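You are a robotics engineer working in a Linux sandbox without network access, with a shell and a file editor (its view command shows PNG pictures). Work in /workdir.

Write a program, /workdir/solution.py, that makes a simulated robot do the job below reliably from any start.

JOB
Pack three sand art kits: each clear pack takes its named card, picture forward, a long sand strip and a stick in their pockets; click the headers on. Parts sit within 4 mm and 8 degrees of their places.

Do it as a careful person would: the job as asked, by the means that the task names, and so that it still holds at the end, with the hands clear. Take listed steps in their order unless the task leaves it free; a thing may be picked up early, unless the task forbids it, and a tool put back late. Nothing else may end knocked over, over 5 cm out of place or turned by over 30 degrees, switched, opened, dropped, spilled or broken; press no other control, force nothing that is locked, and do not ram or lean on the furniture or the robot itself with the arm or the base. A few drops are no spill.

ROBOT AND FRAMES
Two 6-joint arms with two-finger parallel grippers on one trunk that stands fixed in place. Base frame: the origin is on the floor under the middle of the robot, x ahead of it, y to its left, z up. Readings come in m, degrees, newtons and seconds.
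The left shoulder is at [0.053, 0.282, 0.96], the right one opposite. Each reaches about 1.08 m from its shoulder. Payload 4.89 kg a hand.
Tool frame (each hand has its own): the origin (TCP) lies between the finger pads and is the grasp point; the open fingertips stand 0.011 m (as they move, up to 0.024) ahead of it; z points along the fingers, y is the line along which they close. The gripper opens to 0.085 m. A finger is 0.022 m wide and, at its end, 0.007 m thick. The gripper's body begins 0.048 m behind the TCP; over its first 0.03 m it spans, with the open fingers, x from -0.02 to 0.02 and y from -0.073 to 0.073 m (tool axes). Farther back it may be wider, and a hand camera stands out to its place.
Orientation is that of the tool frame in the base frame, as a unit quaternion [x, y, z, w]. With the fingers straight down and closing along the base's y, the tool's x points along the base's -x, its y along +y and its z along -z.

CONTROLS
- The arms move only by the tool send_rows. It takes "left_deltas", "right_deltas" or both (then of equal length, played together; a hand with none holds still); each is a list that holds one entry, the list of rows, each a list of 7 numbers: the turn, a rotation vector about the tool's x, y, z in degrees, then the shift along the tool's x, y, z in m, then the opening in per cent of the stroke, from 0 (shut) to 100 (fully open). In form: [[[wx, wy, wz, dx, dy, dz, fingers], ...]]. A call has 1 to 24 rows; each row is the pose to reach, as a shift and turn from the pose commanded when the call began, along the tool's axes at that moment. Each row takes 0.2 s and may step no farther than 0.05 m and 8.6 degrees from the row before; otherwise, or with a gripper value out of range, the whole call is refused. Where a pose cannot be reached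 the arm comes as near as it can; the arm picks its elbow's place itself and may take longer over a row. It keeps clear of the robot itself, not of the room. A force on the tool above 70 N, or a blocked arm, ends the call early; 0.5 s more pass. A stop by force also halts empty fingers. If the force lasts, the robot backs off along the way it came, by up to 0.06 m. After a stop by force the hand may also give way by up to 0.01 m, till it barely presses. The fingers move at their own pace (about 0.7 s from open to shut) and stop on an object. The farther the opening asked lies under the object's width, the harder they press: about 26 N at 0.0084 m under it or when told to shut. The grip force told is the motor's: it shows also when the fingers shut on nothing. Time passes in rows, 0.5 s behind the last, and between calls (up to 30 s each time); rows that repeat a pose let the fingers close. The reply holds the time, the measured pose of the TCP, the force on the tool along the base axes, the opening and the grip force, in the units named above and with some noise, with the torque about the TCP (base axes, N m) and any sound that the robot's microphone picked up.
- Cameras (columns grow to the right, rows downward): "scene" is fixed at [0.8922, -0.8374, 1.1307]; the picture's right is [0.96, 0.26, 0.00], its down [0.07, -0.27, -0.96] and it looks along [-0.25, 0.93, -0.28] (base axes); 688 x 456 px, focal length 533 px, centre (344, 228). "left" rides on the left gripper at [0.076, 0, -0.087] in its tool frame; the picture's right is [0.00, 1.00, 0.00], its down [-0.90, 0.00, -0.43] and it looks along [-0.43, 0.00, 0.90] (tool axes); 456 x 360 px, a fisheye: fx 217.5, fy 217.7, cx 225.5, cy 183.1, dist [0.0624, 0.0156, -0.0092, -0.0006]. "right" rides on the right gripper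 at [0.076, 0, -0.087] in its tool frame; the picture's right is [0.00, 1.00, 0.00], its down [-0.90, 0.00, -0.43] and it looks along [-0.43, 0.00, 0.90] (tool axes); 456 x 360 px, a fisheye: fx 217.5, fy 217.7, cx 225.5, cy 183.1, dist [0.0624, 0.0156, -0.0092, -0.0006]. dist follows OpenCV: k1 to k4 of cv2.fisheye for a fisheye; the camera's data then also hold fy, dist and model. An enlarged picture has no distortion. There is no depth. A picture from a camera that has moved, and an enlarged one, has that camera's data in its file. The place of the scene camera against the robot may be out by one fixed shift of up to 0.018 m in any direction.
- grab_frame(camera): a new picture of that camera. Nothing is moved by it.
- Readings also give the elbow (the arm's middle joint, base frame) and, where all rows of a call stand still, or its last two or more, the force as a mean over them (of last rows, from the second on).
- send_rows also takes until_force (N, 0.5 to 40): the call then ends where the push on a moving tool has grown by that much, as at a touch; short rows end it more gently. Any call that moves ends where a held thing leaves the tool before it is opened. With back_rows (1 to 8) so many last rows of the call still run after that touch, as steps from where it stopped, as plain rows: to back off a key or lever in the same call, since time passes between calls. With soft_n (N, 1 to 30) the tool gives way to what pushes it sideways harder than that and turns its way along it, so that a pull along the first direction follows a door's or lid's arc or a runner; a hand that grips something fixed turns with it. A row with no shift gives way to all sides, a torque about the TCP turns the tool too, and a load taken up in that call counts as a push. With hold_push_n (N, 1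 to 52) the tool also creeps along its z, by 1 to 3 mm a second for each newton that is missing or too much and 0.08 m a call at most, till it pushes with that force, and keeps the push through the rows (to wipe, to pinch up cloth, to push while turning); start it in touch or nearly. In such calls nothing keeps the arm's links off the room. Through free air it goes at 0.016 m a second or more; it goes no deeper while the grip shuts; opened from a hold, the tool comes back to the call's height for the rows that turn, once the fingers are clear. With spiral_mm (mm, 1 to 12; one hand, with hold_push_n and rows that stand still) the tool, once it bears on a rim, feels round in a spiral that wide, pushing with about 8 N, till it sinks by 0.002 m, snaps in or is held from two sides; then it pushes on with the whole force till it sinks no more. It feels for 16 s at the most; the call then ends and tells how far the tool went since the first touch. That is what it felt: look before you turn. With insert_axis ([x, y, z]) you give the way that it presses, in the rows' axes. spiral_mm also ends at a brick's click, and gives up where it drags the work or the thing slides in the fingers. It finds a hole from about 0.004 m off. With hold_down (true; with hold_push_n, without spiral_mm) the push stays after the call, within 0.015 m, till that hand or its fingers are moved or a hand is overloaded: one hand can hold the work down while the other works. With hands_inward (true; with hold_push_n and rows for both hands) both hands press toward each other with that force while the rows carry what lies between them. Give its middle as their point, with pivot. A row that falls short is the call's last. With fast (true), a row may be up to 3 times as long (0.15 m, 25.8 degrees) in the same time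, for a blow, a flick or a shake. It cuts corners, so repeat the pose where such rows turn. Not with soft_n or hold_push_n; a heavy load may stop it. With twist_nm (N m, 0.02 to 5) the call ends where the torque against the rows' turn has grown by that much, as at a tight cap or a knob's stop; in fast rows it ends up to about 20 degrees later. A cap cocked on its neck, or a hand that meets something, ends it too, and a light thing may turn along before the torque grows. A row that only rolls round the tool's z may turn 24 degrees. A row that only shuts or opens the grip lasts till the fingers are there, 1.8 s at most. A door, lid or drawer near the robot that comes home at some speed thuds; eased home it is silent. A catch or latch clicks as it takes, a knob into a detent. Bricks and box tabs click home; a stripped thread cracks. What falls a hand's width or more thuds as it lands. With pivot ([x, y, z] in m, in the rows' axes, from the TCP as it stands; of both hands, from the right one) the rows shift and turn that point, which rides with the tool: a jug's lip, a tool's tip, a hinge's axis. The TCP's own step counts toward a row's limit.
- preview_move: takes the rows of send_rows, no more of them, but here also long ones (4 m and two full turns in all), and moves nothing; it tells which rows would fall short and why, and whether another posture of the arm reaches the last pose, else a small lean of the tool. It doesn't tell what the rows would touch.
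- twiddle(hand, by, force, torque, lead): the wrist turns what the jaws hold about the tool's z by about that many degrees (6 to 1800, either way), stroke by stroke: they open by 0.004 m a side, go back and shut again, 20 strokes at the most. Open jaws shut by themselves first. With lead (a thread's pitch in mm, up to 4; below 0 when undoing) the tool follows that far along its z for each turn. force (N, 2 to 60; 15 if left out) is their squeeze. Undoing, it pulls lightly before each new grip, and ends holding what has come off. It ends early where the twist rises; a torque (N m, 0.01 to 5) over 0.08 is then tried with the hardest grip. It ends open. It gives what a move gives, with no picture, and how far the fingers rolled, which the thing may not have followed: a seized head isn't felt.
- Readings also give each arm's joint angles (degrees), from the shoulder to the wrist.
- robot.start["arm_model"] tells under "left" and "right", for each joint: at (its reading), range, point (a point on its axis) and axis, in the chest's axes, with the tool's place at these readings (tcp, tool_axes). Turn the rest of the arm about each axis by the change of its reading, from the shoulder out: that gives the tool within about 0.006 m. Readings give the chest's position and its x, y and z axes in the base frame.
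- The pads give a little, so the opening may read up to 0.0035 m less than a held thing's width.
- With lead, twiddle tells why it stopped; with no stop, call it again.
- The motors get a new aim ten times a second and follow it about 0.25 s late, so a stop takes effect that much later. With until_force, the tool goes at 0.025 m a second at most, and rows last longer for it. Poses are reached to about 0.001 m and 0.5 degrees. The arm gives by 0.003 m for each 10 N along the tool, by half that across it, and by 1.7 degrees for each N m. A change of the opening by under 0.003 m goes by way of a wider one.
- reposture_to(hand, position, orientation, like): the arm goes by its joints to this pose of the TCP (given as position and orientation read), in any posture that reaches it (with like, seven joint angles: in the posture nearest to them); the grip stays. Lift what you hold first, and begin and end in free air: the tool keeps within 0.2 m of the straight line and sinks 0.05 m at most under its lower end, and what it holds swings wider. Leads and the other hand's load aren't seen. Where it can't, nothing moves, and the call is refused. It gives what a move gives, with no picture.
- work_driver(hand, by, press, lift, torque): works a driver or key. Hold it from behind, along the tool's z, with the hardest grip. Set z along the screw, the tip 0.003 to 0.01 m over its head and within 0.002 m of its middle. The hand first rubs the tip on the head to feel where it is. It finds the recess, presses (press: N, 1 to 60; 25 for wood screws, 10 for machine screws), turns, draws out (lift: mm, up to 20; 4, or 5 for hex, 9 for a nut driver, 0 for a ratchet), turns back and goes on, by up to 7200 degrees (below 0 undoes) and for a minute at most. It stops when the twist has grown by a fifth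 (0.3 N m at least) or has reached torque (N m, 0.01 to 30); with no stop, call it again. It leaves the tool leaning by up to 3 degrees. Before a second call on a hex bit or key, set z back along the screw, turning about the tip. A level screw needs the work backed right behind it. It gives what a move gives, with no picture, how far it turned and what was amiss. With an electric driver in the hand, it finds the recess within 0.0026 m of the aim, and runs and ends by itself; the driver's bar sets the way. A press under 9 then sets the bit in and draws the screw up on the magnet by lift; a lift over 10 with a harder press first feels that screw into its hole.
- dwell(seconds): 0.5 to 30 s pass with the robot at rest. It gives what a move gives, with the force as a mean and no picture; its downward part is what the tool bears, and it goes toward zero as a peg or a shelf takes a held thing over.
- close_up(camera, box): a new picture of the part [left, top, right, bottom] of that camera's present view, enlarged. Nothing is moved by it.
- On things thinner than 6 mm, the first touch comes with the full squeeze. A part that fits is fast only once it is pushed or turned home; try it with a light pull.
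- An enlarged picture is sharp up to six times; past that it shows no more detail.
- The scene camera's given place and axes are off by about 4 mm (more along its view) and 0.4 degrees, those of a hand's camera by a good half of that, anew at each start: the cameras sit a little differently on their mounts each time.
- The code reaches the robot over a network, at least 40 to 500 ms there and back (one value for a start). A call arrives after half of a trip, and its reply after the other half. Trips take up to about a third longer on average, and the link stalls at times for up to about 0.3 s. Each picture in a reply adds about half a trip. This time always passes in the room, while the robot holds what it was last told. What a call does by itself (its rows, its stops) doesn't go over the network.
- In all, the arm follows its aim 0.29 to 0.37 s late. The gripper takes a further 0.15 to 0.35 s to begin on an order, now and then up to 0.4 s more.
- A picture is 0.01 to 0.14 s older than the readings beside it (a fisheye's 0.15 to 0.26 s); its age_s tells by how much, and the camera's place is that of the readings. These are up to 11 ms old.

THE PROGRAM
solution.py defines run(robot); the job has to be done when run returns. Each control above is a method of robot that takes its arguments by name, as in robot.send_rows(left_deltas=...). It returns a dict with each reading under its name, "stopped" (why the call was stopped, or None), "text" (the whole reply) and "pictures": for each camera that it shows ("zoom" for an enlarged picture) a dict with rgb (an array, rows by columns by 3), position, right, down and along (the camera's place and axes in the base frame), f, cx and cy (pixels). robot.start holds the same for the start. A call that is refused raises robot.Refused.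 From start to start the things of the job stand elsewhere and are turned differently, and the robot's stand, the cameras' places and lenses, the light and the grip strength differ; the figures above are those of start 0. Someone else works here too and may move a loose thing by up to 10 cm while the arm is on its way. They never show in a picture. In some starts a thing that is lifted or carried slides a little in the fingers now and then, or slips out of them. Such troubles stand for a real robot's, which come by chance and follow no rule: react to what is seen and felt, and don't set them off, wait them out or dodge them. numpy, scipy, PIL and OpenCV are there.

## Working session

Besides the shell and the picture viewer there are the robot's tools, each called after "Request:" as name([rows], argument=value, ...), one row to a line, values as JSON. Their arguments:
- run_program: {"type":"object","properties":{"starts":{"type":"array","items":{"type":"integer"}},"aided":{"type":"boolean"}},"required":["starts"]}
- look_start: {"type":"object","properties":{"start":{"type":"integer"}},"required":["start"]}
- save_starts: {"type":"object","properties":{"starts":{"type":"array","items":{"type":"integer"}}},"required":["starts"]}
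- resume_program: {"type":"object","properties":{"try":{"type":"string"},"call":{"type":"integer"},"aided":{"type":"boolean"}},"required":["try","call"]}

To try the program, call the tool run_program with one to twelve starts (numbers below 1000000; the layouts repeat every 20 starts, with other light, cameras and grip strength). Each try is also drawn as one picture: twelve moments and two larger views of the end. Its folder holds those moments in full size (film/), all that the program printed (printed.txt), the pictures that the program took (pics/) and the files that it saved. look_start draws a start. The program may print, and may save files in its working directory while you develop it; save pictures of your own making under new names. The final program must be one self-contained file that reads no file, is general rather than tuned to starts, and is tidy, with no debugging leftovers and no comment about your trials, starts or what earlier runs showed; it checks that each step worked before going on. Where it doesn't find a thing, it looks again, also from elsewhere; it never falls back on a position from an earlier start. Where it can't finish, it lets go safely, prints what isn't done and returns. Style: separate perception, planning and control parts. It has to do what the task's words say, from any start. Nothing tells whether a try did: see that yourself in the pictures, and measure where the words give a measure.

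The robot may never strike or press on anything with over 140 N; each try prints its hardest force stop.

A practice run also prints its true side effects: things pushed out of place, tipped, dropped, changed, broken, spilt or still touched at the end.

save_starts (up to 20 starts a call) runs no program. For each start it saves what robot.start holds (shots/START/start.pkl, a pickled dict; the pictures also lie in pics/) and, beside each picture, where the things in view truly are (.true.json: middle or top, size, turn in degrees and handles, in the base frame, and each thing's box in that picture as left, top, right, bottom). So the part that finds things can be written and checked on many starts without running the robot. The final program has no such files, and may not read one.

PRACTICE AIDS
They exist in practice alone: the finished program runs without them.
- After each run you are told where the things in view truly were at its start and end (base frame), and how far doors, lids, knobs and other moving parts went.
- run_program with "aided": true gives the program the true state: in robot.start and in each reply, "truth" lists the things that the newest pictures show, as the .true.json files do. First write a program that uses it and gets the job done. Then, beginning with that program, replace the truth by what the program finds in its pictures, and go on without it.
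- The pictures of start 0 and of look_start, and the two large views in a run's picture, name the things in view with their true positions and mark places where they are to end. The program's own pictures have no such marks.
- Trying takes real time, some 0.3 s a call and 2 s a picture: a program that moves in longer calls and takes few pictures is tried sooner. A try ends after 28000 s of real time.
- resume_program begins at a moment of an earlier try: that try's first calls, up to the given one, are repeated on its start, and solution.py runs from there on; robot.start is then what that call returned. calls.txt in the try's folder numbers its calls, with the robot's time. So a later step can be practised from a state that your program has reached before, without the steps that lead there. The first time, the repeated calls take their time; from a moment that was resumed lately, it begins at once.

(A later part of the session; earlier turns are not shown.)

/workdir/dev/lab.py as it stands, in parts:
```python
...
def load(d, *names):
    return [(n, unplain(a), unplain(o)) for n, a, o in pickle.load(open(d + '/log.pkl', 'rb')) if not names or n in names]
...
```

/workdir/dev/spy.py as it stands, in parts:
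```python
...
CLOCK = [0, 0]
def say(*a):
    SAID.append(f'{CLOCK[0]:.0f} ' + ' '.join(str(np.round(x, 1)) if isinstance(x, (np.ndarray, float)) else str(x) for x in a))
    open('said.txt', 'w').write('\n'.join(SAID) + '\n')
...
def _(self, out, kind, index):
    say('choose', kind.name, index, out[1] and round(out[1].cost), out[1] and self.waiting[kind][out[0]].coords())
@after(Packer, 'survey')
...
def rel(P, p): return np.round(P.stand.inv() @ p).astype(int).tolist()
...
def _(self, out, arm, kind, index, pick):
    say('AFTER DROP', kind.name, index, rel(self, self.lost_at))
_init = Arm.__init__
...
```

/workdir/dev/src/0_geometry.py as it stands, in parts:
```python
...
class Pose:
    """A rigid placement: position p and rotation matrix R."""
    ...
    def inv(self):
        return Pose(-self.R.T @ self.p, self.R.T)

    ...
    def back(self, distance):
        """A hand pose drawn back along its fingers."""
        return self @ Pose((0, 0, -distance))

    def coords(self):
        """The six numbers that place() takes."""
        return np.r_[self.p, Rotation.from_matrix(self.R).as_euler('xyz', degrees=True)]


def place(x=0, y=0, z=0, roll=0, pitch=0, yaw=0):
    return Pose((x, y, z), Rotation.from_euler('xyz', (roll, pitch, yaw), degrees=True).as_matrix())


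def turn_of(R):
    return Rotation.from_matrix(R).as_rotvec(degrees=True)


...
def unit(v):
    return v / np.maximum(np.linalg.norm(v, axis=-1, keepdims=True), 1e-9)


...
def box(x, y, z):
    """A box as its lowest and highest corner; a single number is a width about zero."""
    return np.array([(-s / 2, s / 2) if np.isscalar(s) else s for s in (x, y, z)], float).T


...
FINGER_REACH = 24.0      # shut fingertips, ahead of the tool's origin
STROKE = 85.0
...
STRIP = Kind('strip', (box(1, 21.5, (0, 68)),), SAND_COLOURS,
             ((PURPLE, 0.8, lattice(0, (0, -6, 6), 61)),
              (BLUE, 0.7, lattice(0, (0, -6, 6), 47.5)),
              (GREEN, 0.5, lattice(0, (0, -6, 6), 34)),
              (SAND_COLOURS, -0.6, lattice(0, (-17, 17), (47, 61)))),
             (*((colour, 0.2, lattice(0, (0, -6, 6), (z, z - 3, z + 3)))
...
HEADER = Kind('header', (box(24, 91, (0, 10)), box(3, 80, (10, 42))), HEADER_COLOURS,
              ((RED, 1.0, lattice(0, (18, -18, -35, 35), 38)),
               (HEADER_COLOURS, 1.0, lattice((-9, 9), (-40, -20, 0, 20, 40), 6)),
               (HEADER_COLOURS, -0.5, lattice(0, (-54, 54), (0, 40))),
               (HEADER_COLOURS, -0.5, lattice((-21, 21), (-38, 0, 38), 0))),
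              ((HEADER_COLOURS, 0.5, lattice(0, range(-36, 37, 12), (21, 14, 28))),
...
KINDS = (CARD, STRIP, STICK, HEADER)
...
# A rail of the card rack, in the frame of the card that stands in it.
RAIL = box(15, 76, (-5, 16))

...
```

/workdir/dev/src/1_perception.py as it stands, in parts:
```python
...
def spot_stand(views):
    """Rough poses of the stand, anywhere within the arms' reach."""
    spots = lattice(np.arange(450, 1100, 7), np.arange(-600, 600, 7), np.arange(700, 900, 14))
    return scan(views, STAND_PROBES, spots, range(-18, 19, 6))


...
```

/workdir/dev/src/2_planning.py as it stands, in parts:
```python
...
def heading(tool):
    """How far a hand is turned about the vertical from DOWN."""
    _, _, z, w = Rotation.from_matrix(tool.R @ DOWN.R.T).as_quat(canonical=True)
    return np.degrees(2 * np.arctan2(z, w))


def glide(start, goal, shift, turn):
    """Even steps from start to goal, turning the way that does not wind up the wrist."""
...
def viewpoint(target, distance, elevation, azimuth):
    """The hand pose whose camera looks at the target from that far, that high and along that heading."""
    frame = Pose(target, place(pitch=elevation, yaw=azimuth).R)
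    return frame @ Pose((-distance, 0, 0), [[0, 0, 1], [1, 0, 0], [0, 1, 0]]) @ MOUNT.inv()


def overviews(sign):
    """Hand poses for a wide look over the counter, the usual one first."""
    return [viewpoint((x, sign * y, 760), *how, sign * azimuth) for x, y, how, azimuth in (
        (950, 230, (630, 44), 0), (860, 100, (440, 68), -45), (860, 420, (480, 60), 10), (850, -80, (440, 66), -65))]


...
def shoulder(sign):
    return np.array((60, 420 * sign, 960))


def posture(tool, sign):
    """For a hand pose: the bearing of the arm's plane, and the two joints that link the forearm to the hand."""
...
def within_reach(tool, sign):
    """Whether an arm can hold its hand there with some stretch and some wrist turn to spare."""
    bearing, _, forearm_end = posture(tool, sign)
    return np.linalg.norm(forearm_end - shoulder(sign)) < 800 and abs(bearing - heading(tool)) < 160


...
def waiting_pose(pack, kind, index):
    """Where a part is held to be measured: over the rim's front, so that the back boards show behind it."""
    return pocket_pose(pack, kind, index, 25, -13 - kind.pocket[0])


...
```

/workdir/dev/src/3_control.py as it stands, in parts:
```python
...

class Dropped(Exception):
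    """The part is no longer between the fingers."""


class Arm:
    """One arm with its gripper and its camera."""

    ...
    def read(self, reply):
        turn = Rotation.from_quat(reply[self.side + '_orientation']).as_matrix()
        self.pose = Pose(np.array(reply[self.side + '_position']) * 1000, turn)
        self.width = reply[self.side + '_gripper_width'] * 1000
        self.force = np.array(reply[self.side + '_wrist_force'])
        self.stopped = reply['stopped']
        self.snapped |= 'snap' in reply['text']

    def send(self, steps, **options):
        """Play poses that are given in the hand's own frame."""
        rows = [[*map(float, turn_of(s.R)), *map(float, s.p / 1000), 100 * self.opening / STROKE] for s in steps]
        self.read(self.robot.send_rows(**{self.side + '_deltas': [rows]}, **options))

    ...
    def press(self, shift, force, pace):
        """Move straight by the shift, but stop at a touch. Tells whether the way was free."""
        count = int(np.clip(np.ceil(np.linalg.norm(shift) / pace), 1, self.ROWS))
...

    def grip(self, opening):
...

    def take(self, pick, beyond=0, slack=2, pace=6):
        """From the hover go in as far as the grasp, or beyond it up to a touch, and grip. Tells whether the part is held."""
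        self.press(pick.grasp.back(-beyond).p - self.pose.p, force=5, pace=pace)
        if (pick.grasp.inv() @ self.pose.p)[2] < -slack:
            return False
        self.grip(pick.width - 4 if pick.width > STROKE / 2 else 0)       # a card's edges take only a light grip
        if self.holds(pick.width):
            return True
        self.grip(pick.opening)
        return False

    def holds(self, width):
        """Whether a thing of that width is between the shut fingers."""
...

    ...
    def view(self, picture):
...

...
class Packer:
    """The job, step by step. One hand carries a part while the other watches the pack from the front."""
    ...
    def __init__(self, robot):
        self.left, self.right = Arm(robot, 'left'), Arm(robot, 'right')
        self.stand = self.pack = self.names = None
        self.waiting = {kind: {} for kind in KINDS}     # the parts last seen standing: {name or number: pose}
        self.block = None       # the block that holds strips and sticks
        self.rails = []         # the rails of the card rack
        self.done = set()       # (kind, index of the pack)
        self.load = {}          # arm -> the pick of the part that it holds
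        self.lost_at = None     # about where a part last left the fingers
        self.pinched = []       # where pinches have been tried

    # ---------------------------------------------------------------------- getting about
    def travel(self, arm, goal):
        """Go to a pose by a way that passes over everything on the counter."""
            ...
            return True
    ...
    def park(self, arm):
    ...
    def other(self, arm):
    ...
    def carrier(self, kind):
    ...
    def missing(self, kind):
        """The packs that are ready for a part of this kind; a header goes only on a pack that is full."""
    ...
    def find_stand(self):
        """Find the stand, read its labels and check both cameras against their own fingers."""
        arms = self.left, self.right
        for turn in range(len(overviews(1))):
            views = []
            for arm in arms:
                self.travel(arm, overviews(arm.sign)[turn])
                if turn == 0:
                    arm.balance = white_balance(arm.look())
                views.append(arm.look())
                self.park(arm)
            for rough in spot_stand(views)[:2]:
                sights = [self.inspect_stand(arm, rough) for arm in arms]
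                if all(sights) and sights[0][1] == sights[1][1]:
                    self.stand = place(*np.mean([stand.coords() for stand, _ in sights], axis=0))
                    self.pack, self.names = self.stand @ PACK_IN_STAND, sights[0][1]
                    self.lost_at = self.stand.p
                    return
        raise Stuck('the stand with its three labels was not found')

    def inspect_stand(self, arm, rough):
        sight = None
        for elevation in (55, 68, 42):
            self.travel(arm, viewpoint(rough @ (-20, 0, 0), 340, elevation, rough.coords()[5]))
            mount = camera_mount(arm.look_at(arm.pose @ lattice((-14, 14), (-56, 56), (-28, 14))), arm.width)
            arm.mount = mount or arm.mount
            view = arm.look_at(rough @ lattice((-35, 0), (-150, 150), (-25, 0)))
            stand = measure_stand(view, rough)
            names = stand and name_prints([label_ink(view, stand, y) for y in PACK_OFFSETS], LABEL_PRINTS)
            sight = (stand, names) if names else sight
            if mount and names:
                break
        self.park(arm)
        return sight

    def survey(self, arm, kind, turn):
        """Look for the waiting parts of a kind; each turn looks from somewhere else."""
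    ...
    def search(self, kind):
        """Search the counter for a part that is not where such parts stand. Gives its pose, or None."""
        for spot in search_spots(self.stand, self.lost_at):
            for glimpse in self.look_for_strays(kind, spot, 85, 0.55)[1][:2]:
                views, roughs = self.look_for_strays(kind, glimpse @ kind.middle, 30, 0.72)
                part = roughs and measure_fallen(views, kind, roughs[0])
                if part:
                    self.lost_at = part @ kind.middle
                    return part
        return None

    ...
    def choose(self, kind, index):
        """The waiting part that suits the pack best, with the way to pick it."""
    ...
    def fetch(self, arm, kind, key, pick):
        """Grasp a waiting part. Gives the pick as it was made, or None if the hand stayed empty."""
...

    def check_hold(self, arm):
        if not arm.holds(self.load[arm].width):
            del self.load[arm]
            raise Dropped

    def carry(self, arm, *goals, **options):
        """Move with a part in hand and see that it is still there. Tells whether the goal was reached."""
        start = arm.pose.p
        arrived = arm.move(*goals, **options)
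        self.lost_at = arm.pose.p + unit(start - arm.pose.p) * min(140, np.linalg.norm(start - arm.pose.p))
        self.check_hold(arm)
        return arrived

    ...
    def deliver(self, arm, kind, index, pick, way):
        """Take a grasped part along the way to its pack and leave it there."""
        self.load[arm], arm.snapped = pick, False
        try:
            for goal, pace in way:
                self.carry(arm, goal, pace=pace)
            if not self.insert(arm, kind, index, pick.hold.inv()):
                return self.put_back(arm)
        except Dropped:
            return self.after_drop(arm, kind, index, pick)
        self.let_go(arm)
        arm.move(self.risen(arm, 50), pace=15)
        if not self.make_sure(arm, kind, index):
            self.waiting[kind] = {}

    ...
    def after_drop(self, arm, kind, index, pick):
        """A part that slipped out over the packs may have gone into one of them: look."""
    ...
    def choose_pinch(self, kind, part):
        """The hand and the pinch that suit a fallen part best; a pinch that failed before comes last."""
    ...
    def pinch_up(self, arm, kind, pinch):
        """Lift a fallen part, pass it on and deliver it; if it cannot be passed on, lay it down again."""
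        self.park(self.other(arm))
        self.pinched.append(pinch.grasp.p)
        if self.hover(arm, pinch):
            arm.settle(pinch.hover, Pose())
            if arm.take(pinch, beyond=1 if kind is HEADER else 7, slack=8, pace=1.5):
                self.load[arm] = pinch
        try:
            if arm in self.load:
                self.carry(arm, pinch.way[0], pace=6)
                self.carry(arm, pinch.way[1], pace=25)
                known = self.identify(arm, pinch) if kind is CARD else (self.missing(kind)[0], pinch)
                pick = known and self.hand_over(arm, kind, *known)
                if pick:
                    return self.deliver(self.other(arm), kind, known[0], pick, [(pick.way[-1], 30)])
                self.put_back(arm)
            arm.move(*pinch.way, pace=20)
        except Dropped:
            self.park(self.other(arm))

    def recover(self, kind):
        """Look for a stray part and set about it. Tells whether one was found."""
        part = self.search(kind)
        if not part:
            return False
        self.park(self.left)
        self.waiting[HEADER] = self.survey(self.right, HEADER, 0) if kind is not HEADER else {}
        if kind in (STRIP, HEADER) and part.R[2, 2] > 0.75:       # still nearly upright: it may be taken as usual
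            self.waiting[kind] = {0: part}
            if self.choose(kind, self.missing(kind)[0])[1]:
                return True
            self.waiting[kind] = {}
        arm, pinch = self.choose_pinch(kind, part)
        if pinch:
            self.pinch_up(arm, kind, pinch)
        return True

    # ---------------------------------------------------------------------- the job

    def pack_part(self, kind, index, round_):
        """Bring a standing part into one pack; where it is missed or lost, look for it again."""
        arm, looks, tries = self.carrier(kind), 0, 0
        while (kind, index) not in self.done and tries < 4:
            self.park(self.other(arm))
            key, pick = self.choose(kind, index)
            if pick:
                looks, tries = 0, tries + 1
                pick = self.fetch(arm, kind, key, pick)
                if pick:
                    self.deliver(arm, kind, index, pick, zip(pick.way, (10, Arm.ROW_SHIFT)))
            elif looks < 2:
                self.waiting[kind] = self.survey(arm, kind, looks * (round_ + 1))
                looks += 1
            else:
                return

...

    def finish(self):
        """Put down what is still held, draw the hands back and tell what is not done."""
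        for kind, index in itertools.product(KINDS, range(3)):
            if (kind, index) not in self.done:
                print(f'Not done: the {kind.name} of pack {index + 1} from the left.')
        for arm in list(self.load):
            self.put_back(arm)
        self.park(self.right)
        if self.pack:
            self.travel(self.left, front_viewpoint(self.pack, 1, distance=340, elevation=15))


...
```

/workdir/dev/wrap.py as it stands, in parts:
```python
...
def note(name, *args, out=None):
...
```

View /workdir/dev/m.png

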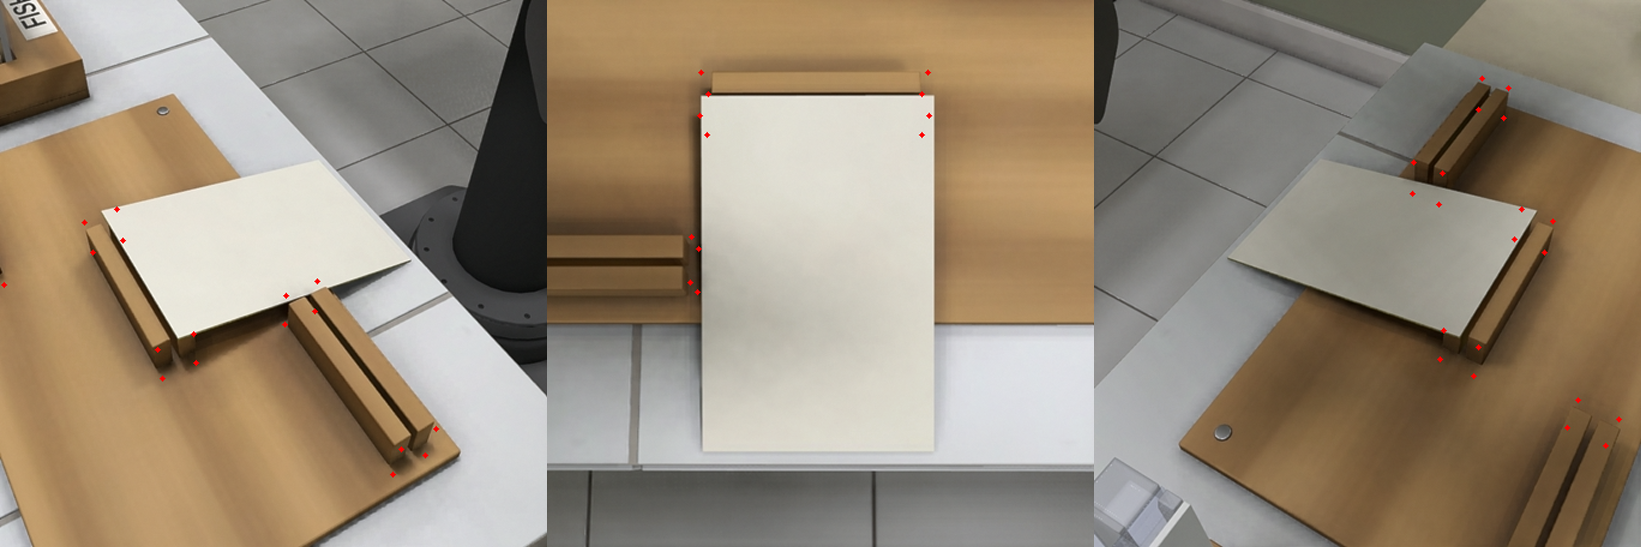

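```bash
cd /workdir/dev; python3 - <<'E'
import re
def sub(f,a,b):
    s=open(f).read(); assert s.count(a)==1,(f,a,s.count(a)); open(f,'w').write(s.replace(a,b))
G,P,L,C=['src/'+n for n in ('0_geometry.py','1_perception.py','2_planning.py','3_control.py')]
sub(G,"RAIL = box(15, 76, (-5, 16))","RAIL = box(24, 72, (-5, 17))")
sub(L,"(850, -80, (440, 66), -65)","(800, -80, (440, 66), -50)")
sub(C,'''    def send(self, steps, **options):
        """Play poses that are given in the hand's own frame."""
        rows = [[*map(float, turn_of(s.R)), *map(float, s.p / 1000), 100 * self.opening / STROKE] for s in steps]
''','''    def send(self, steps, openings=None, **options):
        """Play poses that are given in the hand's own frame."""
        rows = [[*map(float, turn_of(step.R)), *map(float, step.p / 1000), 100 * opening / STROKE]
                for step, opening in zip(steps, openings or itertools.repeat(self.opening))]
''')
sub(C,'''    def take(self, pick, beyond=0, slack=2, pace=6):
        """From the hover go in as far as the grasp, or beyond it up to a touch, and grip. Tells whether the part is held."""
        self.press(pick.grasp.back(-beyond).p - self.pose.p, force=5, pace=pace)
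        if (pick.grasp.inv() @ self.pose.p)[2] < -slack:
            return False
        self.grip(pick.width - 4 if pick.width > STROKE / 2 else 0)       # a card's edges take only a light grip
''','''    def scrape_shut(self, opening):
        """Close the fingers while their tips bear on what lies under the part."""
        self.send([Pose()] * 10, [self.opening] * 6 + [opening] * 4, hold_push_n=5)
        self.opening = opening

    def take(self, pick, beyond=0, slack=3, pace=6):
        """From the hover go in as far as the grasp, or beyond it up to a touch, and grip. Tells whether the part is held."""
        free = self.press(pick.grasp.back(-beyond).p - self.pose.p, force=5, pace=pace)
        if not free and (pick.grasp.inv() @ self.pose.p)[2] < -slack:
            return False
        shut = self.grip if free or not beyond else self.scrape_shut
        shut(pick.width - 4 if pick.width > STROKE / 2 else 0)       # a card's edges take only a light grip
''')
sub(C,'''class Dropped(Exception):
    """The part is no longer between the fingers."""
''','''class Dropped(Exception):
    """The part is no longer between the fingers."""

    def __init__(self, where):
        self.where = where      # about where it left them
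''')
sub(C,"        self.lost_at = None     # about where a part last left the fingers\n","        self.lost_at = {}       # kind -> about where such a part last went astray\n")
sub(C,"                    self.lost_at = self.stand.p\n","")
sub(C,"search_spots(self.stand, self.lost_at)","search_spots(self.stand, self.lost_at.get(kind, self.stand.p))")
sub(C,"self.lost_at = part @ kind.middle","self.lost_at[kind] = part @ kind.middle")
sub(C,'''    def check_hold(self, arm):
        if not arm.holds(self.load[arm].width):
            del self.load[arm]
            raise Dropped
''','''    def check_hold(self, arm, behind=0):
        if not arm.holds(self.load[arm].width):
            del self.load[arm]
            raise Dropped(arm.pose.p + behind)
''')
sub(C,'''        self.lost_at = arm.pose.p + unit(start - arm.pose.p) * min(140, np.linalg.norm(start - arm.pose.p))
        self.check_hold(arm)
''','''        self.check_hold(arm, unit(start - arm.pose.p) * min(140, np.linalg.norm(start - arm.pose.p)))
''')
sub(C,'''        except Dropped:
            return self.after_drop(arm, kind, index, pick)
''','''        except Dropped as drop:
            self.lost_at[kind] = drop.where
            return self.after_drop(arm, kind, index, pick)
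''')
sub(C,'''        except Dropped:
            self.park(self.other(arm))
''','''        except Dropped as drop:
            self.lost_at[kind] = drop.where
            self.park(self.other(arm))
''')
sub(C,'''                    return self.deliver(self.other(arm), kind, known[0], pick, [(pick.way[-1], 30)])
''','''                    rest = Pose(pinch.grasp @ (0, 0, FINGER_REACH), self.stand.R) @ pick.hold
                    above = Pose((*rest.p[:2], pick.way[-1].p[2]), rest.R)
                    return self.deliver(self.other(arm), kind, known[0], replace(pick, grasp=rest, way=(above, above)),
                                        [(pick.way[-1], 30)])
''')
s=open(C).read()
a=s.index("    def recover(self, kind):"); b=s.index("    # ---------------------------------------------------------------------- the job")
s=s[:a]+'''    def recover(self, kind):
        """Look for a stray part and try once to pack it. Tells whether there was anything to try."""
        part = self.search(kind)
        if not part:
            self.vain[kind] += 1
            return False
        self.park(self.left)
        self.waiting[HEADER] = self.survey(self.right, HEADER, 0) if kind is not HEADER else {}
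        if kind in (STRIP, HEADER) and part.R[2, 2] > 0.75:       # still nearly upright: it may be taken as usual
            self.waiting[kind] = {0: part}
            if self.pack_standing(kind, self.missing(kind)[0]):
                return True
            self.waiting[kind] = {}
        arm, pinch = self.choose_pinch(kind, part)
        if pinch:
            self.pinch_up(arm, kind, pinch)
        return bool(pinch)

'''+s[b:]
a=s.index("    def pack_part(self, kind, index, round_):"); b=s.index("    def finish(self):")
s=s[:a]+'''    def pack_standing(self, kind, index):
        """Try once to bring a waiting part into a pack. Tells whether there was one to try."""
        arm = self.carrier(kind)
        self.park(self.other(arm))
        key, planned = self.choose(kind, index)
        pick = planned and self.fetch(arm, kind, key, planned)
        if pick:
            self.deliver(arm, kind, index, pick, zip(pick.way, (10, Arm.ROW_SHIFT)))
        return bool(planned)

    def pack_part(self, kind, index, round_):
        """Bring a standing part into one pack; where it is missed or lost, look for it again."""
        looks = tries = 0
        while (kind, index) not in self.done and tries < 4:
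            if self.pack_standing(kind, index):
                looks, tries = 0, tries + 1
            elif looks < 2:
                self.waiting[kind] = self.survey(self.carrier(kind), kind, looks * (round_ + 1))
                looks += 1
            else:
                return

    def work(self):
        """Cards, strips and sticks, then the headers. Later rounds go back to whatever is still missing."""
        self.find_stand()
        for round_ in range(4):
            for kind in KINDS if round_ else KINDS[:-1]:
                for index in self.missing(kind):
                    self.pack_part(kind, index, round_)
                for _ in range(4):
                    if not (self.missing(kind) and self.vain[kind] < 2 and self.recover(kind)):
                        break

'''+s[b:]
open(C,'w').write(s)
sub(C,"        self.pinched = []       # where pinches have been tried\n","        self.vain = dict.fromkeys(KINDS, 0)     # searches that found nothing\n        self.pinched = []       # where pinches have been tried\n")
sub(C,'''            for rough in spot_stand(views)[:2]:
''','''            for rough in spot_stand(views)[:2]:
''')
sub(C,'''        sight = None
        for elevation in (55, 68, 42):
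            self.travel(arm, viewpoint(rough @ (-20, 0, 0), 340, elevation, rough.coords()[5]))
''','''        sight = None
        tools = [viewpoint(rough @ (-20, 0, 0), 340, elevation, rough.coords()[5]) for elevation in (55, 68, 42)]
        for tool in (tool for tool in tools if within_reach(tool, arm.sign)):
            self.travel(arm, tool)
''')
sub('spy.py',"rel(self, self.lost_at))","rel(self, self.lost_at[kind]))")
sub('spy.py',"    say('choose', kind.name, index, out[1] and round(out[1].cost), out[1] and self.waiting[kind][out[0]].coords())","    if out[1]: say('choose', kind.name, index, round(out[1].cost), np.round(self.waiting[kind][out[0]].coords()).astype(int).tolist())")
sub('spy.py',"SAID.append(f'{CLOCK[0]:.0f} '","SAID.append(f'{CLOCK[0]:.0f} '")
E
cat > /tmp/e.py <<'E'
exec(open('/workdir/dev/lab.py').read())
for t in overviews(1):
    b,j,f=posture(t,1); print(t.p.round(),round(heading(t)),within_reach(t,1),np.linalg.norm(f-shoulder(1)).round())
for x in (656,756,856):
  for y in (-85,115):
    print(x,y,[[within_reach(viewpoint((x-20,y,787),340,e,0),s) for e in (55,68,42)] for s in (1,-1)])
E
python3 /tmp/e.py
cat > drops.py <<'E'
# practice harness: one kind only, the fingers open once for each part somewhere on its way
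import random
MODES = ('card', 'strip', 'stick', 'header')
_send = Arm.send
def send(self, steps, openings=None, **options):
    at = getattr(self, 'drop_at', None)
    if at is None or at >= len(steps):
        if at is not None: self.drop_at -= len(steps)
        return _send(self, steps, openings, **options)
    self.drop_at = None
    say('INJECTED DROP at', (self.pose @ steps[at]).p)
    _send(self, steps, [self.drop_open if k >= at else 0 for k in range(len(steps))], **options)
    self.grip(0)
Arm.send = send
_deliver = Packer.deliver
def deliver(self, arm, kind, index, pick, way):
    way = list(way)
    if len(way) == 2 and self.to_drop and not self.astray:
        self.to_drop -= 1
        goal = waiting_pose(self.pack, kind, index) @ pick.hold
        n0 = len(glide(arm.pose, pick.way[0], 10, 7)) + 2
        n1 = len(glide(pick.way[0], pick.way[1], 40, 7)) + 2
        n2 = len(glide(pick.way[1], goal, 40, 7)) + 2
        arm.drop_at, arm.drop_open = n0 + self.rnd.randrange(n1 - 2, n1 + n2 - 2), kind.thickness + 10
        self.astray = True
    return _deliver(self, arm, kind, index, pick, way)
Packer.deliver = deliver
def tell_truth(P, kind):
    at = P.lost_at.get(kind, P.stand.p)
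    arm = P.left if at[1] > 0 else P.right
    P.park(P.other(arm)); arm.opening = STROKE
    P.travel(arm, viewpoint((min(at[0], 800), at[1], 760), 420, 72, 0))
    r = arm.robot.grab_frame(camera=arm.side)
    T = [t for t in r.get('truth', []) if kind.name in t['name'] and (t['tilt'] > 12 or t['foot_top_z'][0] > 0.87)]
    say('  TRUTH', [(t['name'], rel(P, np.array(t['centre']) * 1000), t['yaw'], t['tilt']) for t in T])
    note('drop', kind, r.get('truth'), arm.view(r['pictures'][arm.side]))
    return [t for t in T if t['centre'][2] > 0.7]
_spots = search_spots
def search_spots(stand, origin): return _spots(stand, origin)[:9]
def run(robot):
    t0 = time.time()
    P = Packer(robot); P.find_stand()
    P.rnd = random.Random(int(abs(robot.start['left_wrist_force'][0] * 1e4) + P.stand.p[0] * 1000))
    layout = round((P.stand.p[0] - 659) / 50) + round((P.stand.p[1] + 85) / 50)
    kind = globals()[MODES[layout % len(MODES)].upper()]
    note('stand', P.stand, P.pack)
    say('MODE', kind.name)
    P.done = {(k, i) for k in KINDS[:KINDS.index(kind)] for i in range(3)}
    P.block = P.stand @ place(3, -210, -23)
    P.to_drop = 3
    for _ in range(5):
        if not P.missing(kind) or time.time() - t0 > 1500: break
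        P.astray = False
        if not P.waiting[kind]: P.waiting[kind] = P.survey(P.carrier(kind), kind, 0)
        before = len(P.missing(kind))
        if not any(P.pack_standing(kind, i) for i in P.missing(kind)): break
        if len(P.missing(kind)) == before and P.astray and tell_truth(P, kind):
            for _ in range(3):
                if not P.recover(kind) or len(P.missing(kind)) < before: break
            say('RESULT', kind.name, 'recovered' if len(P.missing(kind)) < before else 'LOST', 'wall', round(time.time() - t0))
            if len(P.missing(kind)) == before: break
    P.park(P.left); P.park(P.right)
E
./build.sh spy.py drops.py; python3 - <<'E'
import json,glob
for n in range(20):
    for t in json.load(open(f'/workdir/shots/{n}/pics/000_scene.true.json'))['things']:
        if 'triple' in t['name']:
            x,y=t['centre'][:2]; l=round((x*1000-656)/50)+round((y*1000+85)/50); print(n,x,y,l%4,end=' | ')
E
```

```text
[ 598.  230. 1142.] 0 True 534.0
[ 793.  167. 1076.] -45 True 769.0
[ 705.  393. 1094.] 10 True 632.0
[ 732.    1. 1073.] -50 True 775.0
656 -85 [[np.True_, np.True_, np.True_], [np.True_, np.True_, np.True_]]
656 115 [[np.True_, np.True_, np.True_], [np.True_, np.True_, np.True_]]
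756 -85 [[np.True_, np.True_, np.True_], [np.True_, np.True_, np.True_]]
756 115 [[np.True_, np.True_, np.True_], [np.True_, np.True_, np.True_]]
856 -85 [[np.True_, np.False_, np.True_], [np.True_, np.True_, np.True_]]
856 115 [[np.True_, np.True_, np.True_], [np.True_, np.False_, np.True_]]
1717 ../solution.py
0 0.756 0.115 2 | 1 0.706 0.115 1 | 2 0.706 0.015 3 | 3 0.656 -0.035 1 | 6 0.706 0.115 1 | 7 0.806 0.065 2 | 8 0.756 0.015 0 | 9 0.656 -0.035 1 | 10 0.706 0.065 0 | 11 0.706 0.015 3 | 12 0.756 -0.035 3 | 13 0.756 -0.085 2 | 14 0.756 0.015 0 | 17 0.706 0.115 1 | 18 0.806 0.065 2 | 19 0.706 0.065 0 | 
```

Request:
run_program(starts=[220,221,222,223,227,228,230,231,233,232,234,229], aided=true)

```text
start 220: the program ran to its end; ended at 147 s after 64 calls; force stops 0; side effects: none; picture: runs/023_start220/film.png
truly, at the start (base frame, m): fish card middle [0.759, 0.42, 0.824], turned -90.0 degrees; car card middle [0.815, 0.342, 0.824], turned -90.0 degrees; deer card middle [0.703, 0.498, 0.824], turned -90.0 degrees; long sand strip middle [0.702, -0.095, 0.798], turned -90.0 degrees; long bamboo stick middle [0.704, -0.139, 0.809], turned -90.0 degrees; long sand strip middle [0.762, -0.095, 0.798], turned -90.0 degrees; long bamboo stick middle [0.764, -0.139, 0.809], turned -90.0 degrees; long sand strip middle [0.822, -0.095, 0.798], turned -90.0 degrees; long bamboo stick middle [0.824, -0.139, 0.809], turned -90.0 degrees; red header middle [0.881, -0.175, 0.781], turned -116.0 degrees; red header middle [0.893, -0.309, 0.781], turned 95.0 degrees; red header middle [0.756, -0.225, 0.781], turned 57.0 degrees; clear triple pack middle [0.756, 0.115, 0.829], turned -90.0 degrees
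truly, at the end (base frame, m): fish card middle [0.759, 0.42, 0.824], turned -90.0 degrees; car card middle [0.815, 0.342, 0.824], turned -90.0 degrees; deer card middle [0.703, 0.498, 0.824], turned -90.0 degrees; long sand strip middle [0.702, -0.095, 0.798], turned -90.0 degrees; long bamboo stick middle [0.712, 0.083, 0.761], turned -177.0 degrees; long sand strip middle [0.762, -0.095, 0.798], turned -90.0 degrees; long bamboo stick middle [0.764, -0.139, 0.809], turned -90.0 degrees; long sand strip middle [0.822, -0.095, 0.798], turned -90.0 degrees; long bamboo stick middle [0.824, -0.139, 0.809], turned -90.0 degrees; red header middle [0.881, -0.175, 0.781], turned -116.0 degrees; red header middle [0.893, -0.309, 0.781], turned 95.0 degrees; red header middle [0.756, -0.225, 0.781], turned 57.0 degrees; clear triple pack middle [0.756, 0.115, 0.829], turned -90.0 degrees

start 221: the program ran to its end; ended at 332 s after 121 calls; force stops 0; side effects: none; picture: runs/023_start221/film.png
truly, at the start (base frame, m): fish card middle [0.709, 0.42, 0.824], turned -90.0 degrees; car card middle [0.765, 0.342, 0.824], turned -90.0 degrees; deer card middle [0.653, 0.498, 0.824], turned -90.0 degrees; long sand strip middle [0.652, -0.095, 0.798], turned -90.0 degrees; long bamboo stick middle [0.654, -0.139, 0.809], turned -90.0 degrees; long sand strip middle [0.712, -0.095, 0.798], turned -90.0 degrees; long bamboo stick middle [0.714, -0.139, 0.809], turned -90.0 degrees; long sand strip middle [0.772, -0.095, 0.798], turned -90.0 degrees; long bamboo stick middle [0.774, -0.139, 0.809], turned -90.0 degrees; red header middle [0.709, -0.244, 0.781], turned -24.0 degrees; red header middle [0.803, -0.346, 0.781], turned -48.0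 degrees; red header middle [0.833, -0.208, 0.781], turned 83.0 degrees; clear triple pack middle [0.706, 0.115, 0.829], turned -90.0 degrees
truly, at the end (base frame, m): fish card middle [0.709, 0.42, 0.824], turned -90.0 degrees; car card middle [0.765, 0.342, 0.824], turned -90.0 degrees; deer card middle [0.653, 0.498, 0.824], turned -90.0 degrees; long sand strip middle [0.65, -0.086, 0.808], turned -90.0 degrees; long bamboo stick middle [0.654, -0.139, 0.809], turned -90.0 degrees; long sand strip middle [0.712, -0.095, 0.798], turned -90.0 degrees; long bamboo stick middle [0.714, -0.139, 0.809], turned -90.0 degrees; long sand strip middle [0.772, -0.095, 0.798], turned -90.0 degrees; long bamboo stick middle [0.774, -0.139, 0.809], turned -90.0 degrees; red header middle [0.709, -0.244, 0.781], turned -24.0 degrees; red header middle [0.803, -0.346, 0.781], turned -48.0 degrees; red header middle [0.833, -0.208, 0.781], turned 83.0 degrees; clear triple pack middle [0.706, 0.115, 0.829], turned -90.0 degrees

start 222: the program ran to its end; ended at 286 s after 131 calls; force stops 0; side effects: none; picture: runs/023_start222/film.png
truly, at the start (base frame, m): fish card middle [0.709, 0.32, 0.824], turned -90.0 degrees; car card middle [0.765, 0.242, 0.824], turned -90.0 degrees; deer card middle [0.653, 0.398, 0.824], turned -90.0 degrees; long sand strip middle [0.652, -0.195, 0.798], turned -90.0 degrees; long bamboo stick middle [0.654, -0.239, 0.809], turned -90.0 degrees; long sand strip middle [0.712, -0.195, 0.798], turned -90.0 degrees; long bamboo stick middle [0.714, -0.239, 0.809], turned -90.0 degrees; long sand strip middle [0.772, -0.195, 0.798], turned -90.0 degrees; long bamboo stick middle [0.774, -0.239, 0.809],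 turned -90.0 degrees; red header middle [0.617, -0.085, 0.781], turned -85.0 degrees; red header middle [0.73, -0.403, 0.781], turned -127.0 degrees; red header middle [0.831, -0.314, 0.781], turned -94.0 degrees; clear triple pack middle [0.706, 0.015, 0.829], turned -90.0 degrees
truly, at the end (base frame, m): fish card middle [0.709, 0.32, 0.824], turned -90.0 degrees; car card middle [0.765, 0.242, 0.824], turned -90.0 degrees; deer card middle [0.653, 0.398, 0.824], turned -90.0 degrees; long sand strip middle [0.652, -0.195, 0.798], turned -90.0 degrees; long bamboo stick middle [0.654, -0.239, 0.809], turned -90.0 degrees; long sand strip middle [0.712, -0.195, 0.798], turned -90.0 degrees; long bamboo stick middle [0.714, -0.239, 0.809], turned -90.0 degrees; long sand strip middle [0.772, -0.195, 0.798], turned -90.0 degrees; long bamboo stick middle [0.774, -0.239, 0.809], turned -90.0 degrees; red header middle [0.64, -0.016, 0.781], turned -80.0 degrees; red header middle [0.704, 0.111, 0.905], turned 90.0 degrees; red header middle [0.83, -0.312, 0.781], turned -93.0 degrees; bottle middle [0.72, 0.611, 0.778], turned 180.0 degrees

start 223: the program ran to its end; ended at 310 s after 130 calls; force stops 0; side effects: none; picture: runs/023_start223/film.png
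truly, at the start (base frame, m): fish card middle [0.659, 0.27, 0.824], turned -90.0 degrees; car card middle [0.715, 0.192, 0.824], turned -90.0 degrees; deer card middle [0.603, 0.348, 0.824], turned -90.0 degrees; long sand strip middle [0.602, -0.245, 0.798], turned -90.0 degrees; long bamboo stick middle [0.604, -0.289, 0.809], turned -90.0 degrees; long sand strip middle [0.662, -0.245, 0.798], turned -90.0 degrees; long bamboo stick middle [0.664, -0.289, 0.809], turned -90.0 degrees; long sand strip middle [0.722, -0.245, 0.798], turned -90.0 degrees; long bamboo stick middle [0.724, -0.289, 0.809], turned -90.0 degrees; red header middle [0.796, -0.26, 0.781], turned 87.0 degrees; red header middle [0.653, -0.442, 0.781], turned 102.0 degrees; red header middle [0.781, -0.374, 0.781], turned 91.0 degrees; clear triple pack middle [0.656, -0.035, 0.829], turned -90.0 degrees; small usb plug middle [0.746, -0.073, 0.763], turned -30.0 degrees; large usb plug middle [0.855, 0.154, 0.763], turned -90.0 degrees
truly, at the end (base frame, m): fish card middle [0.659, 0.27, 0.824], turned -90.0 degrees; car card middle [0.715, 0.192, 0.824], turned -90.0 degrees; deer card middle [0.603, 0.348, 0.824], turned -90.0 degrees; long sand strip middle [0.616, -0.132, 0.794], turned -90.0 degrees; long bamboo stick middle [0.604, -0.289, 0.809], turned -90.0 degrees; long sand strip middle [0.715, -0.195, 0.763], turned -66.0 degrees; long bamboo stick middle [0.664, -0.289, 0.809], turned -90.0 degrees; long sand strip middle [0.722, -0.245, 0.798], turned -90.0 degrees; long bamboo stick middle [0.724, -0.289, 0.809], turned -90.0 degrees; red header middle [0.796, -0.26, 0.781], turned 87.0 degrees; red header middle [0.653, -0.442, 0.781], turned 102.0 degrees; red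 header middle [0.781, -0.374, 0.781], turned 91.0 degrees; bottle middle [0.67, 0.561, 0.778], turned 180.0 degrees; bottle middle [0.76, 0.551, 0.778], turned -90.0 degrees

start 227: the program ran to its end; ended at 129 s after 62 calls; force stops 0; side effects: none; picture: runs/023_start227/film.png
truly, at the start (base frame, m): fish card middle [0.809, 0.37, 0.824], turned -90.0 degrees; car card middle [0.865, 0.292, 0.824], turned -90.0 degrees; deer card middle [0.753, 0.448, 0.824], turned -90.0 degrees; long sand strip middle [0.752, -0.145, 0.798], turned -90.0 degrees; long bamboo stick middle [0.754, -0.189, 0.809], turned -90.0 degrees; long sand strip middle [0.812, -0.145, 0.798], turned -90.0 degrees; long bamboo stick middle [0.814, -0.189, 0.809], turned -90.0 degrees; long sand strip middle [0.872, -0.145, 0.798], turned -90.0 degrees; long bamboo stick middle [0.874, -0.189, 0.809], turned -90.0 degrees; red header middle [0.727, -0.031, 0.781], turned 120.0 degrees; red header middle [0.803, -0.428, 0.781], turned -66.0 degrees; red header middle [0.909, -0.305, 0.781], turned 120.0 degrees; clear triple pack middle [0.806, 0.065, 0.829], turned -90.0 degrees
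truly, at the end (base frame, m): fish card middle [0.809, 0.37, 0.824], turned -90.0 degrees; car card middle [0.865, 0.292, 0.824], turned -90.0 degrees; deer card middle [0.753, 0.448, 0.824], turned -90.0 degrees; long sand strip middle [0.752, -0.145, 0.798], turned -90.0 degrees; long bamboo stick middle [0.762, -0.003, 0.761], turned -177.0 degrees; long sand strip middle [0.812, -0.145, 0.798], turned -90.0 degrees; long bamboo stick middle [0.814, -0.189, 0.809], turned -90.0 degrees; long sand strip middle [0.872, -0.145, 0.798], turned -90.0 degrees; red header middle [0.727, -0.031, 0.781], turned 120.0 degrees; red header middle [0.803, -0.428, 0.781], turned -66.0 degrees; red header middle [0.909, -0.305, 0.781], turned 120.0 degrees

start 228: the program ran to its end; ended at 636 s after 245 calls; force stops 0; side effects: none; picture: runs/023_start228/film.png
truly, at the start (base frame, m): fish card middle [0.759, 0.32, 0.824], turned -90.0 degrees; car card middle [0.815, 0.242, 0.824], turned -90.0 degrees; deer card middle [0.703, 0.398, 0.824], turned -90.0 degrees; long sand strip middle [0.702, -0.195, 0.798], turned -90.0 degrees; long bamboo stick middle [0.704, -0.239, 0.809], turned -90.0 degrees; long sand strip middle [0.762, -0.195, 0.798], turned -90.0 degrees; long bamboo stick middle [0.764, -0.239, 0.809], turned -90.0 degrees; long sand strip middle [0.822, -0.195, 0.798], turned -90.0 degrees; long bamboo stick middle [0.824, -0.239, 0.809], turned -90.0 degrees; red header middle [0.726, -0.321, 0.781], turned 11.0 degrees; red header middle [0.728, -0.449, 0.781], turned 137.0 degrees; red header middle [0.883, -0.391, 0.781], turned -119.0 degrees; clear triple pack middle [0.756, 0.015, 0.829], turned -90.0 degrees
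truly, at the end (base frame, m): fish card middle [0.76, 0.113, 0.83], turned -90.0 degrees; car card middle [0.791, 0.34, 0.776], turned -179.0 degrees; deer card middle [0.703, 0.398, 0.824], turned -90.0 degrees; long sand strip middle [0.702, -0.195, 0.798], turned -90.0 degrees; long bamboo stick middle [0.704, -0.239, 0.809], turned -90.0 degrees; long sand strip middle [0.762, -0.195, 0.798], turned -90.0 degrees; long bamboo stick middle [0.764, -0.239, 0.809], turned -90.0 degrees; long sand strip middle [0.822, -0.195, 0.798], turned -90.0 degrees; long bamboo stick middle [0.824, -0.239, 0.809], turned -90.0 degrees; red header middle [0.726, -0.321, 0.781], turned 11.0 degrees; red header middle [0.728, -0.449, 0.781], turned 137.0 degrees; red header middle [0.883, -0.391, 0.781], turned -119.0 degrees; bottle middle [0.77, 0.611, 0.778], turned 180.0 degrees
truly, parts that move: yellow tray right inner wall turns from 90 (shut) to 0 (open) degrees: 0 at the start, 0 to 0 on the way, 0 at the end

start 230: the program ran to its end; ended at 210 s after 92 calls; force stops 0; side effects: none; picture: runs/023_start230/film.png
truly, at the start (base frame, m): fish card middle [0.709, 0.37, 0.824], turned -90.0 degrees; car card middle [0.765, 0.292, 0.824], turned -90.0 degrees; deer card middle [0.653, 0.448, 0.824], turned -90.0 degrees; long sand strip middle [0.652, -0.145, 0.798], turned -90.0 degrees; long bamboo stick middle [0.654, -0.189, 0.809], turned -90.0 degrees; long sand strip middle [0.712, -0.145, 0.798], turned -90.0 degrees; long bamboo stick middle [0.714, -0.189, 0.809], turned -90.0 degrees; long sand strip middle [0.772, -0.145, 0.798], turned -90.0 degrees; long bamboo stick middle [0.774, -0.189, 0.809], turned -90.0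 degrees; red header middle [0.725, -0.325, 0.781], turned 55.0 degrees; red header middle [0.828, -0.218, 0.781], turned 76.0 degrees; red header middle [0.825, -0.06, 0.781], turned -4.0 degrees; clear triple pack middle [0.706, 0.065, 0.829], turned -90.0 degrees
truly, at the end (base frame, m): fish card middle [0.633, 0.102, 0.761], turned 1.0 degrees; car card middle [0.765, 0.292, 0.824], turned -90.0 degrees; deer card middle [0.653, 0.448, 0.824], turned -90.0 degrees; long sand strip middle [0.652, -0.145, 0.798], turned -90.0 degrees; long bamboo stick middle [0.654, -0.189, 0.809], turned -90.0 degrees; long sand strip middle [0.712, -0.145, 0.798], turned -90.0 degrees; long bamboo stick middle [0.714, -0.189, 0.809], turned -90.0 degrees; long sand strip middle [0.772, -0.145, 0.798], turned -90.0 degrees; long bamboo stick middle [0.774, -0.189, 0.809], turned -90.0 degrees; red header middle [0.725, -0.325, 0.781], turned 55.0 degrees; red header middle [0.828, -0.218, 0.781], turned 76.0 degrees; red header middle [0.825, -0.06, 0.781], turned -4.0 degrees
truly, parts that move: yellow tray right inner wall turns from 90 (shut) to 0 (open) degrees: 0 at the start, 0 to 0 on the way, 0 at the end

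start 231: the program ran to its end; ended at 612 s after 220 calls; force stops 0; side effects: kit header on the floor; picture: runs/023_start231/film.png
truly, at the start (base frame, m): fish card middle [0.709, 0.32, 0.824], turned -90.0 degrees; car card middle [0.765, 0.242, 0.824], turned -90.0 degrees; deer card middle [0.653, 0.398, 0.824], turned -90.0 degrees; long sand strip middle [0.652, -0.195, 0.798], turned -90.0 degrees; long bamboo stick middle [0.654, -0.239, 0.809], turned -90.0 degrees; long sand strip middle [0.712, -0.195, 0.798], turned -90.0 degrees; long bamboo stick middle [0.714, -0.239, 0.809], turned -90.0 degrees; long sand strip middle [0.772, -0.195, 0.798], turned -90.0 degrees; long bamboo stick middle [0.774, -0.239, 0.809], turned -90.0 degrees; red header middle [0.682, -0.311, 0.781], turned -154.0 degrees; red header middle [0.645, -0.104, 0.781], turned -88.0 degrees; red header middle [0.846, -0.121, 0.781], turned -80.0 degrees; clear triple pack middle [0.706, 0.015, 0.829], turned -90.0 degrees
truly, at the end (base frame, m): fish card middle [0.709, 0.32, 0.824], turned -90.0 degrees; car card middle [0.765, 0.242, 0.824], turned -90.0 degrees; deer card middle [0.653, 0.398, 0.824], turned -90.0 degrees; long sand strip middle [0.652, -0.195, 0.798], turned -90.0 degrees; long bamboo stick middle [0.654, -0.239, 0.809], turned -90.0 degrees; long sand strip middle [0.712, -0.195, 0.798], turned -90.0 degrees; long bamboo stick middle [0.714, -0.239, 0.809], turned -90.0 degrees; long sand strip middle [0.772, -0.195, 0.798], turned -90.0 degrees; long bamboo stick middle [0.774, -0.239, 0.809], turned -90.0 degrees; red header middle [0.283, -0.077, 0.008], turned 137.0 degrees; red header middle [0.637, -0.112,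 0.781], turned -77.0 degrees; red header middle [0.66, -0.062, 0.781], turned 99.0 degrees; bottle middle [0.72, 0.611, 0.778], turned 180.0 degrees
truly, parts that move: yellow tray right inner wall turns from 90 (shut) to 0 (open) degrees: 0 at the start, 0 to 0 on the way, 0 at the end

start 233: the program ran to its end; ended at 553 s after 209 calls; force stops 0; side effects: none; picture: runs/023_start233/film.png
truly, at the start (base frame, m): fish card middle [0.759, 0.22, 0.824], turned -90.0 degrees; car card middle [0.815, 0.142, 0.824], turned -90.0 degrees; deer card middle [0.703, 0.298, 0.824], turned -90.0 degrees; long sand strip middle [0.702, -0.295, 0.798], turned -90.0 degrees; long bamboo stick middle [0.704, -0.339, 0.809], turned -90.0 degrees; long sand strip middle [0.762, -0.295, 0.798], turned -90.0 degrees; long bamboo stick middle [0.764, -0.339, 0.809], turned -90.0 degrees; long sand strip middle [0.822, -0.295, 0.798], turned -90.0 degrees; long bamboo stick middle [0.824, -0.339, 0.809], turned -90.0 degrees; red header middle [0.695, -0.432, 0.781], turned -89.0 degrees; red header middle [0.763, -0.432, 0.781], turned -87.0 degrees; red header middle [0.848, -0.474, 0.781], turned 66.0 degrees; clear triple pack middle [0.756, -0.085, 0.829], turned -90.0 degrees
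truly, at the end (base frame, m): fish card middle [0.759, 0.22, 0.824], turned -90.0 degrees; car card middle [0.815, 0.142, 0.824], turned -90.0 degrees; deer card middle [0.703, 0.298, 0.824], turned -90.0 degrees; long sand strip middle [0.702, -0.295, 0.798], turned -90.0 degrees; long bamboo stick middle [0.751, -0.014, 0.844], turned 67.0 degrees; long sand strip middle [0.762, -0.295, 0.798], turned -90.0 degrees; long bamboo stick middle [0.709, -0.065, 0.761], turned 163.0 degrees; long sand strip middle [0.822, -0.295, 0.798], turned -90.0 degrees; long bamboo stick middle [0.824, -0.339, 0.809], turned -90.0 degrees; red header middle [0.695, -0.432, 0.781], turned -89.0 degrees; red header middle [0.763, -0.432, 0.781], turned -87.0 degrees; red header middle [0.848, -0.474, 0.781], turned 66.0 degrees; bottle middle [0.77, 0.511, 0.778], turned -180.0 degrees; bottle middle [0.86, 0.501, 0.778], turned -90.0 degrees

start 232: the program ran to its end; ended at 823 s after 311 calls; force stops 0; side effects: none; picture: runs/023_start232/film.png
truly, at the start (base frame, m): fish card middle [0.759, 0.27, 0.824], turned -90.0 degrees; car card middle [0.815, 0.192, 0.824], turned -90.0 degrees; deer card middle [0.703, 0.348, 0.824], turned -90.0 degrees; long sand strip middle [0.702, -0.245, 0.798], turned -90.0 degrees; long bamboo stick middle [0.704, -0.289, 0.809], turned -90.0 degrees; long sand strip middle [0.762, -0.245, 0.798], turned -90.0 degrees; long bamboo stick middle [0.764, -0.289, 0.809], turned -90.0 degrees; long sand strip middle [0.822, -0.245, 0.798], turned -90.0 degrees; long bamboo stick middle [0.824, -0.289, 0.809], turned -90.0 degrees; red header middle [0.699, -0.389, 0.781], turned -88.0 degrees; red header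 middle [0.827, -0.37, 0.781], turned -3.0 degrees; red header middle [0.844, -0.454, 0.781], turned -115.0 degrees; clear triple pack middle [0.756, -0.035, 0.829], turned -90.0 degrees
truly, at the end (base frame, m): fish card middle [0.759, 0.27, 0.824], turned -90.0 degrees; car card middle [0.815, 0.192, 0.824], turned -90.0 degrees; deer card middle [0.703, 0.348, 0.824], turned -90.0 degrees; long sand strip middle [0.702, -0.245, 0.798], turned -90.0 degrees; long bamboo stick middle [0.704, -0.289, 0.809], turned -90.0 degrees; long sand strip middle [0.762, -0.245, 0.798], turned -90.0 degrees; long bamboo stick middle [0.764, -0.289, 0.809], turned -90.0 degrees; long sand strip middle [0.822, -0.245, 0.798], turned -90.0 degrees; long bamboo stick middle [0.821, -0.291, 0.809], turned -23.0 degrees; red header middle [0.736, 0.045, 0.807], turned -95.0 degrees; red header middle [0.753, 0.062, 0.905], turned -90.0 degrees; red header middle [0.844, -0.465, 0.781], turned -125.0 degrees; bottle middle [0.77, 0.561, 0.778], turned 180.0 degrees

start 234: the program ran to its end; ended at 564 s after 244 calls; force stops 0; side effects: none; picture: runs/023_start234/film.png
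truly, at the start (base frame, m): fish card middle [0.759, 0.32, 0.824], turned -90.0 degrees; car card middle [0.815, 0.242, 0.824], turned -90.0 degrees; deer card middle [0.703, 0.398, 0.824], turned -90.0 degrees; long sand strip middle [0.702, -0.195, 0.798], turned -90.0 degrees; long bamboo stick middle [0.704, -0.239, 0.809], turned -90.0 degrees; long sand strip middle [0.762, -0.195, 0.798], turned -90.0 degrees; long bamboo stick middle [0.764, -0.239, 0.809], turned -90.0 degrees; long sand strip middle [0.822, -0.195, 0.798], turned -90.0 degrees; long bamboo stick middle [0.824, -0.239, 0.809], turned -90.0 degrees; red header middle [0.893, -0.247, 0.781], turned -79.0 degrees; red header middle [0.815, -0.323, 0.781], turned 97.0 degrees; red header middle [0.734, -0.397, 0.781], turned 33.0 degrees; clear triple pack middle [0.756, 0.015, 0.829], turned -90.0 degrees
truly, at the end (base frame, m): fish card middle [0.76, 0.11, 0.83], turned -90.0 degrees; car card middle [0.743, 0.195, 0.779], turned -89.0 degrees; deer card middle [0.703, 0.398, 0.824], turned -90.0 degrees; long sand strip middle [0.702, -0.195, 0.798], turned -90.0 degrees; long bamboo stick middle [0.704, -0.239, 0.809], turned -90.0 degrees; long sand strip middle [0.762, -0.195, 0.798], turned -90.0 degrees; long bamboo stick middle [0.764, -0.239, 0.809], turned -90.0 degrees; long sand strip middle [0.822, -0.195, 0.798], turned -90.0 degrees; long bamboo stick middle [0.824, -0.239, 0.809], turned -90.0 degrees; red header middle [0.893, -0.247, 0.781], turned -79.0 degrees; red header middle [0.815, -0.323, 0.781], turned 97.0 degrees; red header middle [0.734, -0.397, 0.781], turned 33.0 degrees; bottle middle [0.77, 0.611, 0.778], turned 180.0 degrees
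truly, parts that move: yellow tray right inner wall turns from 90 (shut) to 0 (open) degrees: 0 at the start, 0 to 0 on the way, 0 at the end

start 229: the program ran to its end; ended at 331 s after 133 calls; force stops 0; side effects: none; picture: runs/023_start229/film.png
truly, at the start (base frame, m): fish card middle [0.659, 0.27, 0.824], turned -90.0 degrees; car card middle [0.715, 0.192, 0.824], turned -90.0 degrees; deer card middle [0.603, 0.348, 0.824], turned -90.0 degrees; long sand strip middle [0.602, -0.245, 0.798], turned -90.0 degrees; long bamboo stick middle [0.604, -0.289, 0.809], turned -90.0 degrees; long sand strip middle [0.662, -0.245, 0.798], turned -90.0 degrees; long bamboo stick middle [0.664, -0.289, 0.809], turned -90.0 degrees; long sand strip middle [0.722, -0.245, 0.798], turned -90.0 degrees; long bamboo stick middle [0.724, -0.289, 0.809], turned -90.0 degrees; red header middle [0.778, -0.204, 0.781], turned 122.0 degrees; red header middle [0.649, -0.437, 0.781], turned -53.0 degrees; red header middle [0.785, -0.452, 0.781], turned 88.0 degrees; clear triple pack middle [0.656, -0.035, 0.829], turned -90.0 degrees
truly, at the end (base frame, m): fish card middle [0.659, 0.27, 0.824], turned -90.0 degrees; car card middle [0.715, 0.192, 0.824], turned -90.0 degrees; deer card middle [0.603, 0.348, 0.824], turned -90.0 degrees; long sand strip middle [0.651, 0.08, 0.855], turned 90.0 degrees; long bamboo stick middle [0.604, -0.289, 0.809], turned -90.0 degrees; long sand strip middle [0.679, -0.248, 0.787], turned -104.0 degrees; long bamboo stick middle [0.664, -0.289, 0.809], turned -90.0 degrees; long sand strip middle [0.724, -0.245, 0.798], turned -90.0 degrees; long bamboo stick middle [0.724, -0.289, 0.809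], turned -90.0 degrees; red header middle [0.778, -0.204, 0.781], turned 122.0 degrees; red header middle [0.649, -0.437, 0.781], turned -53.0 degrees; red header middle [0.785, -0.452, 0.781], turned 88.0 degrees; bottle middle [0.67, 0.561, 0.778], turned -180.0 degrees; bottle middle [0.76, 0.551, 0.778], turned -90.0 degrees
```

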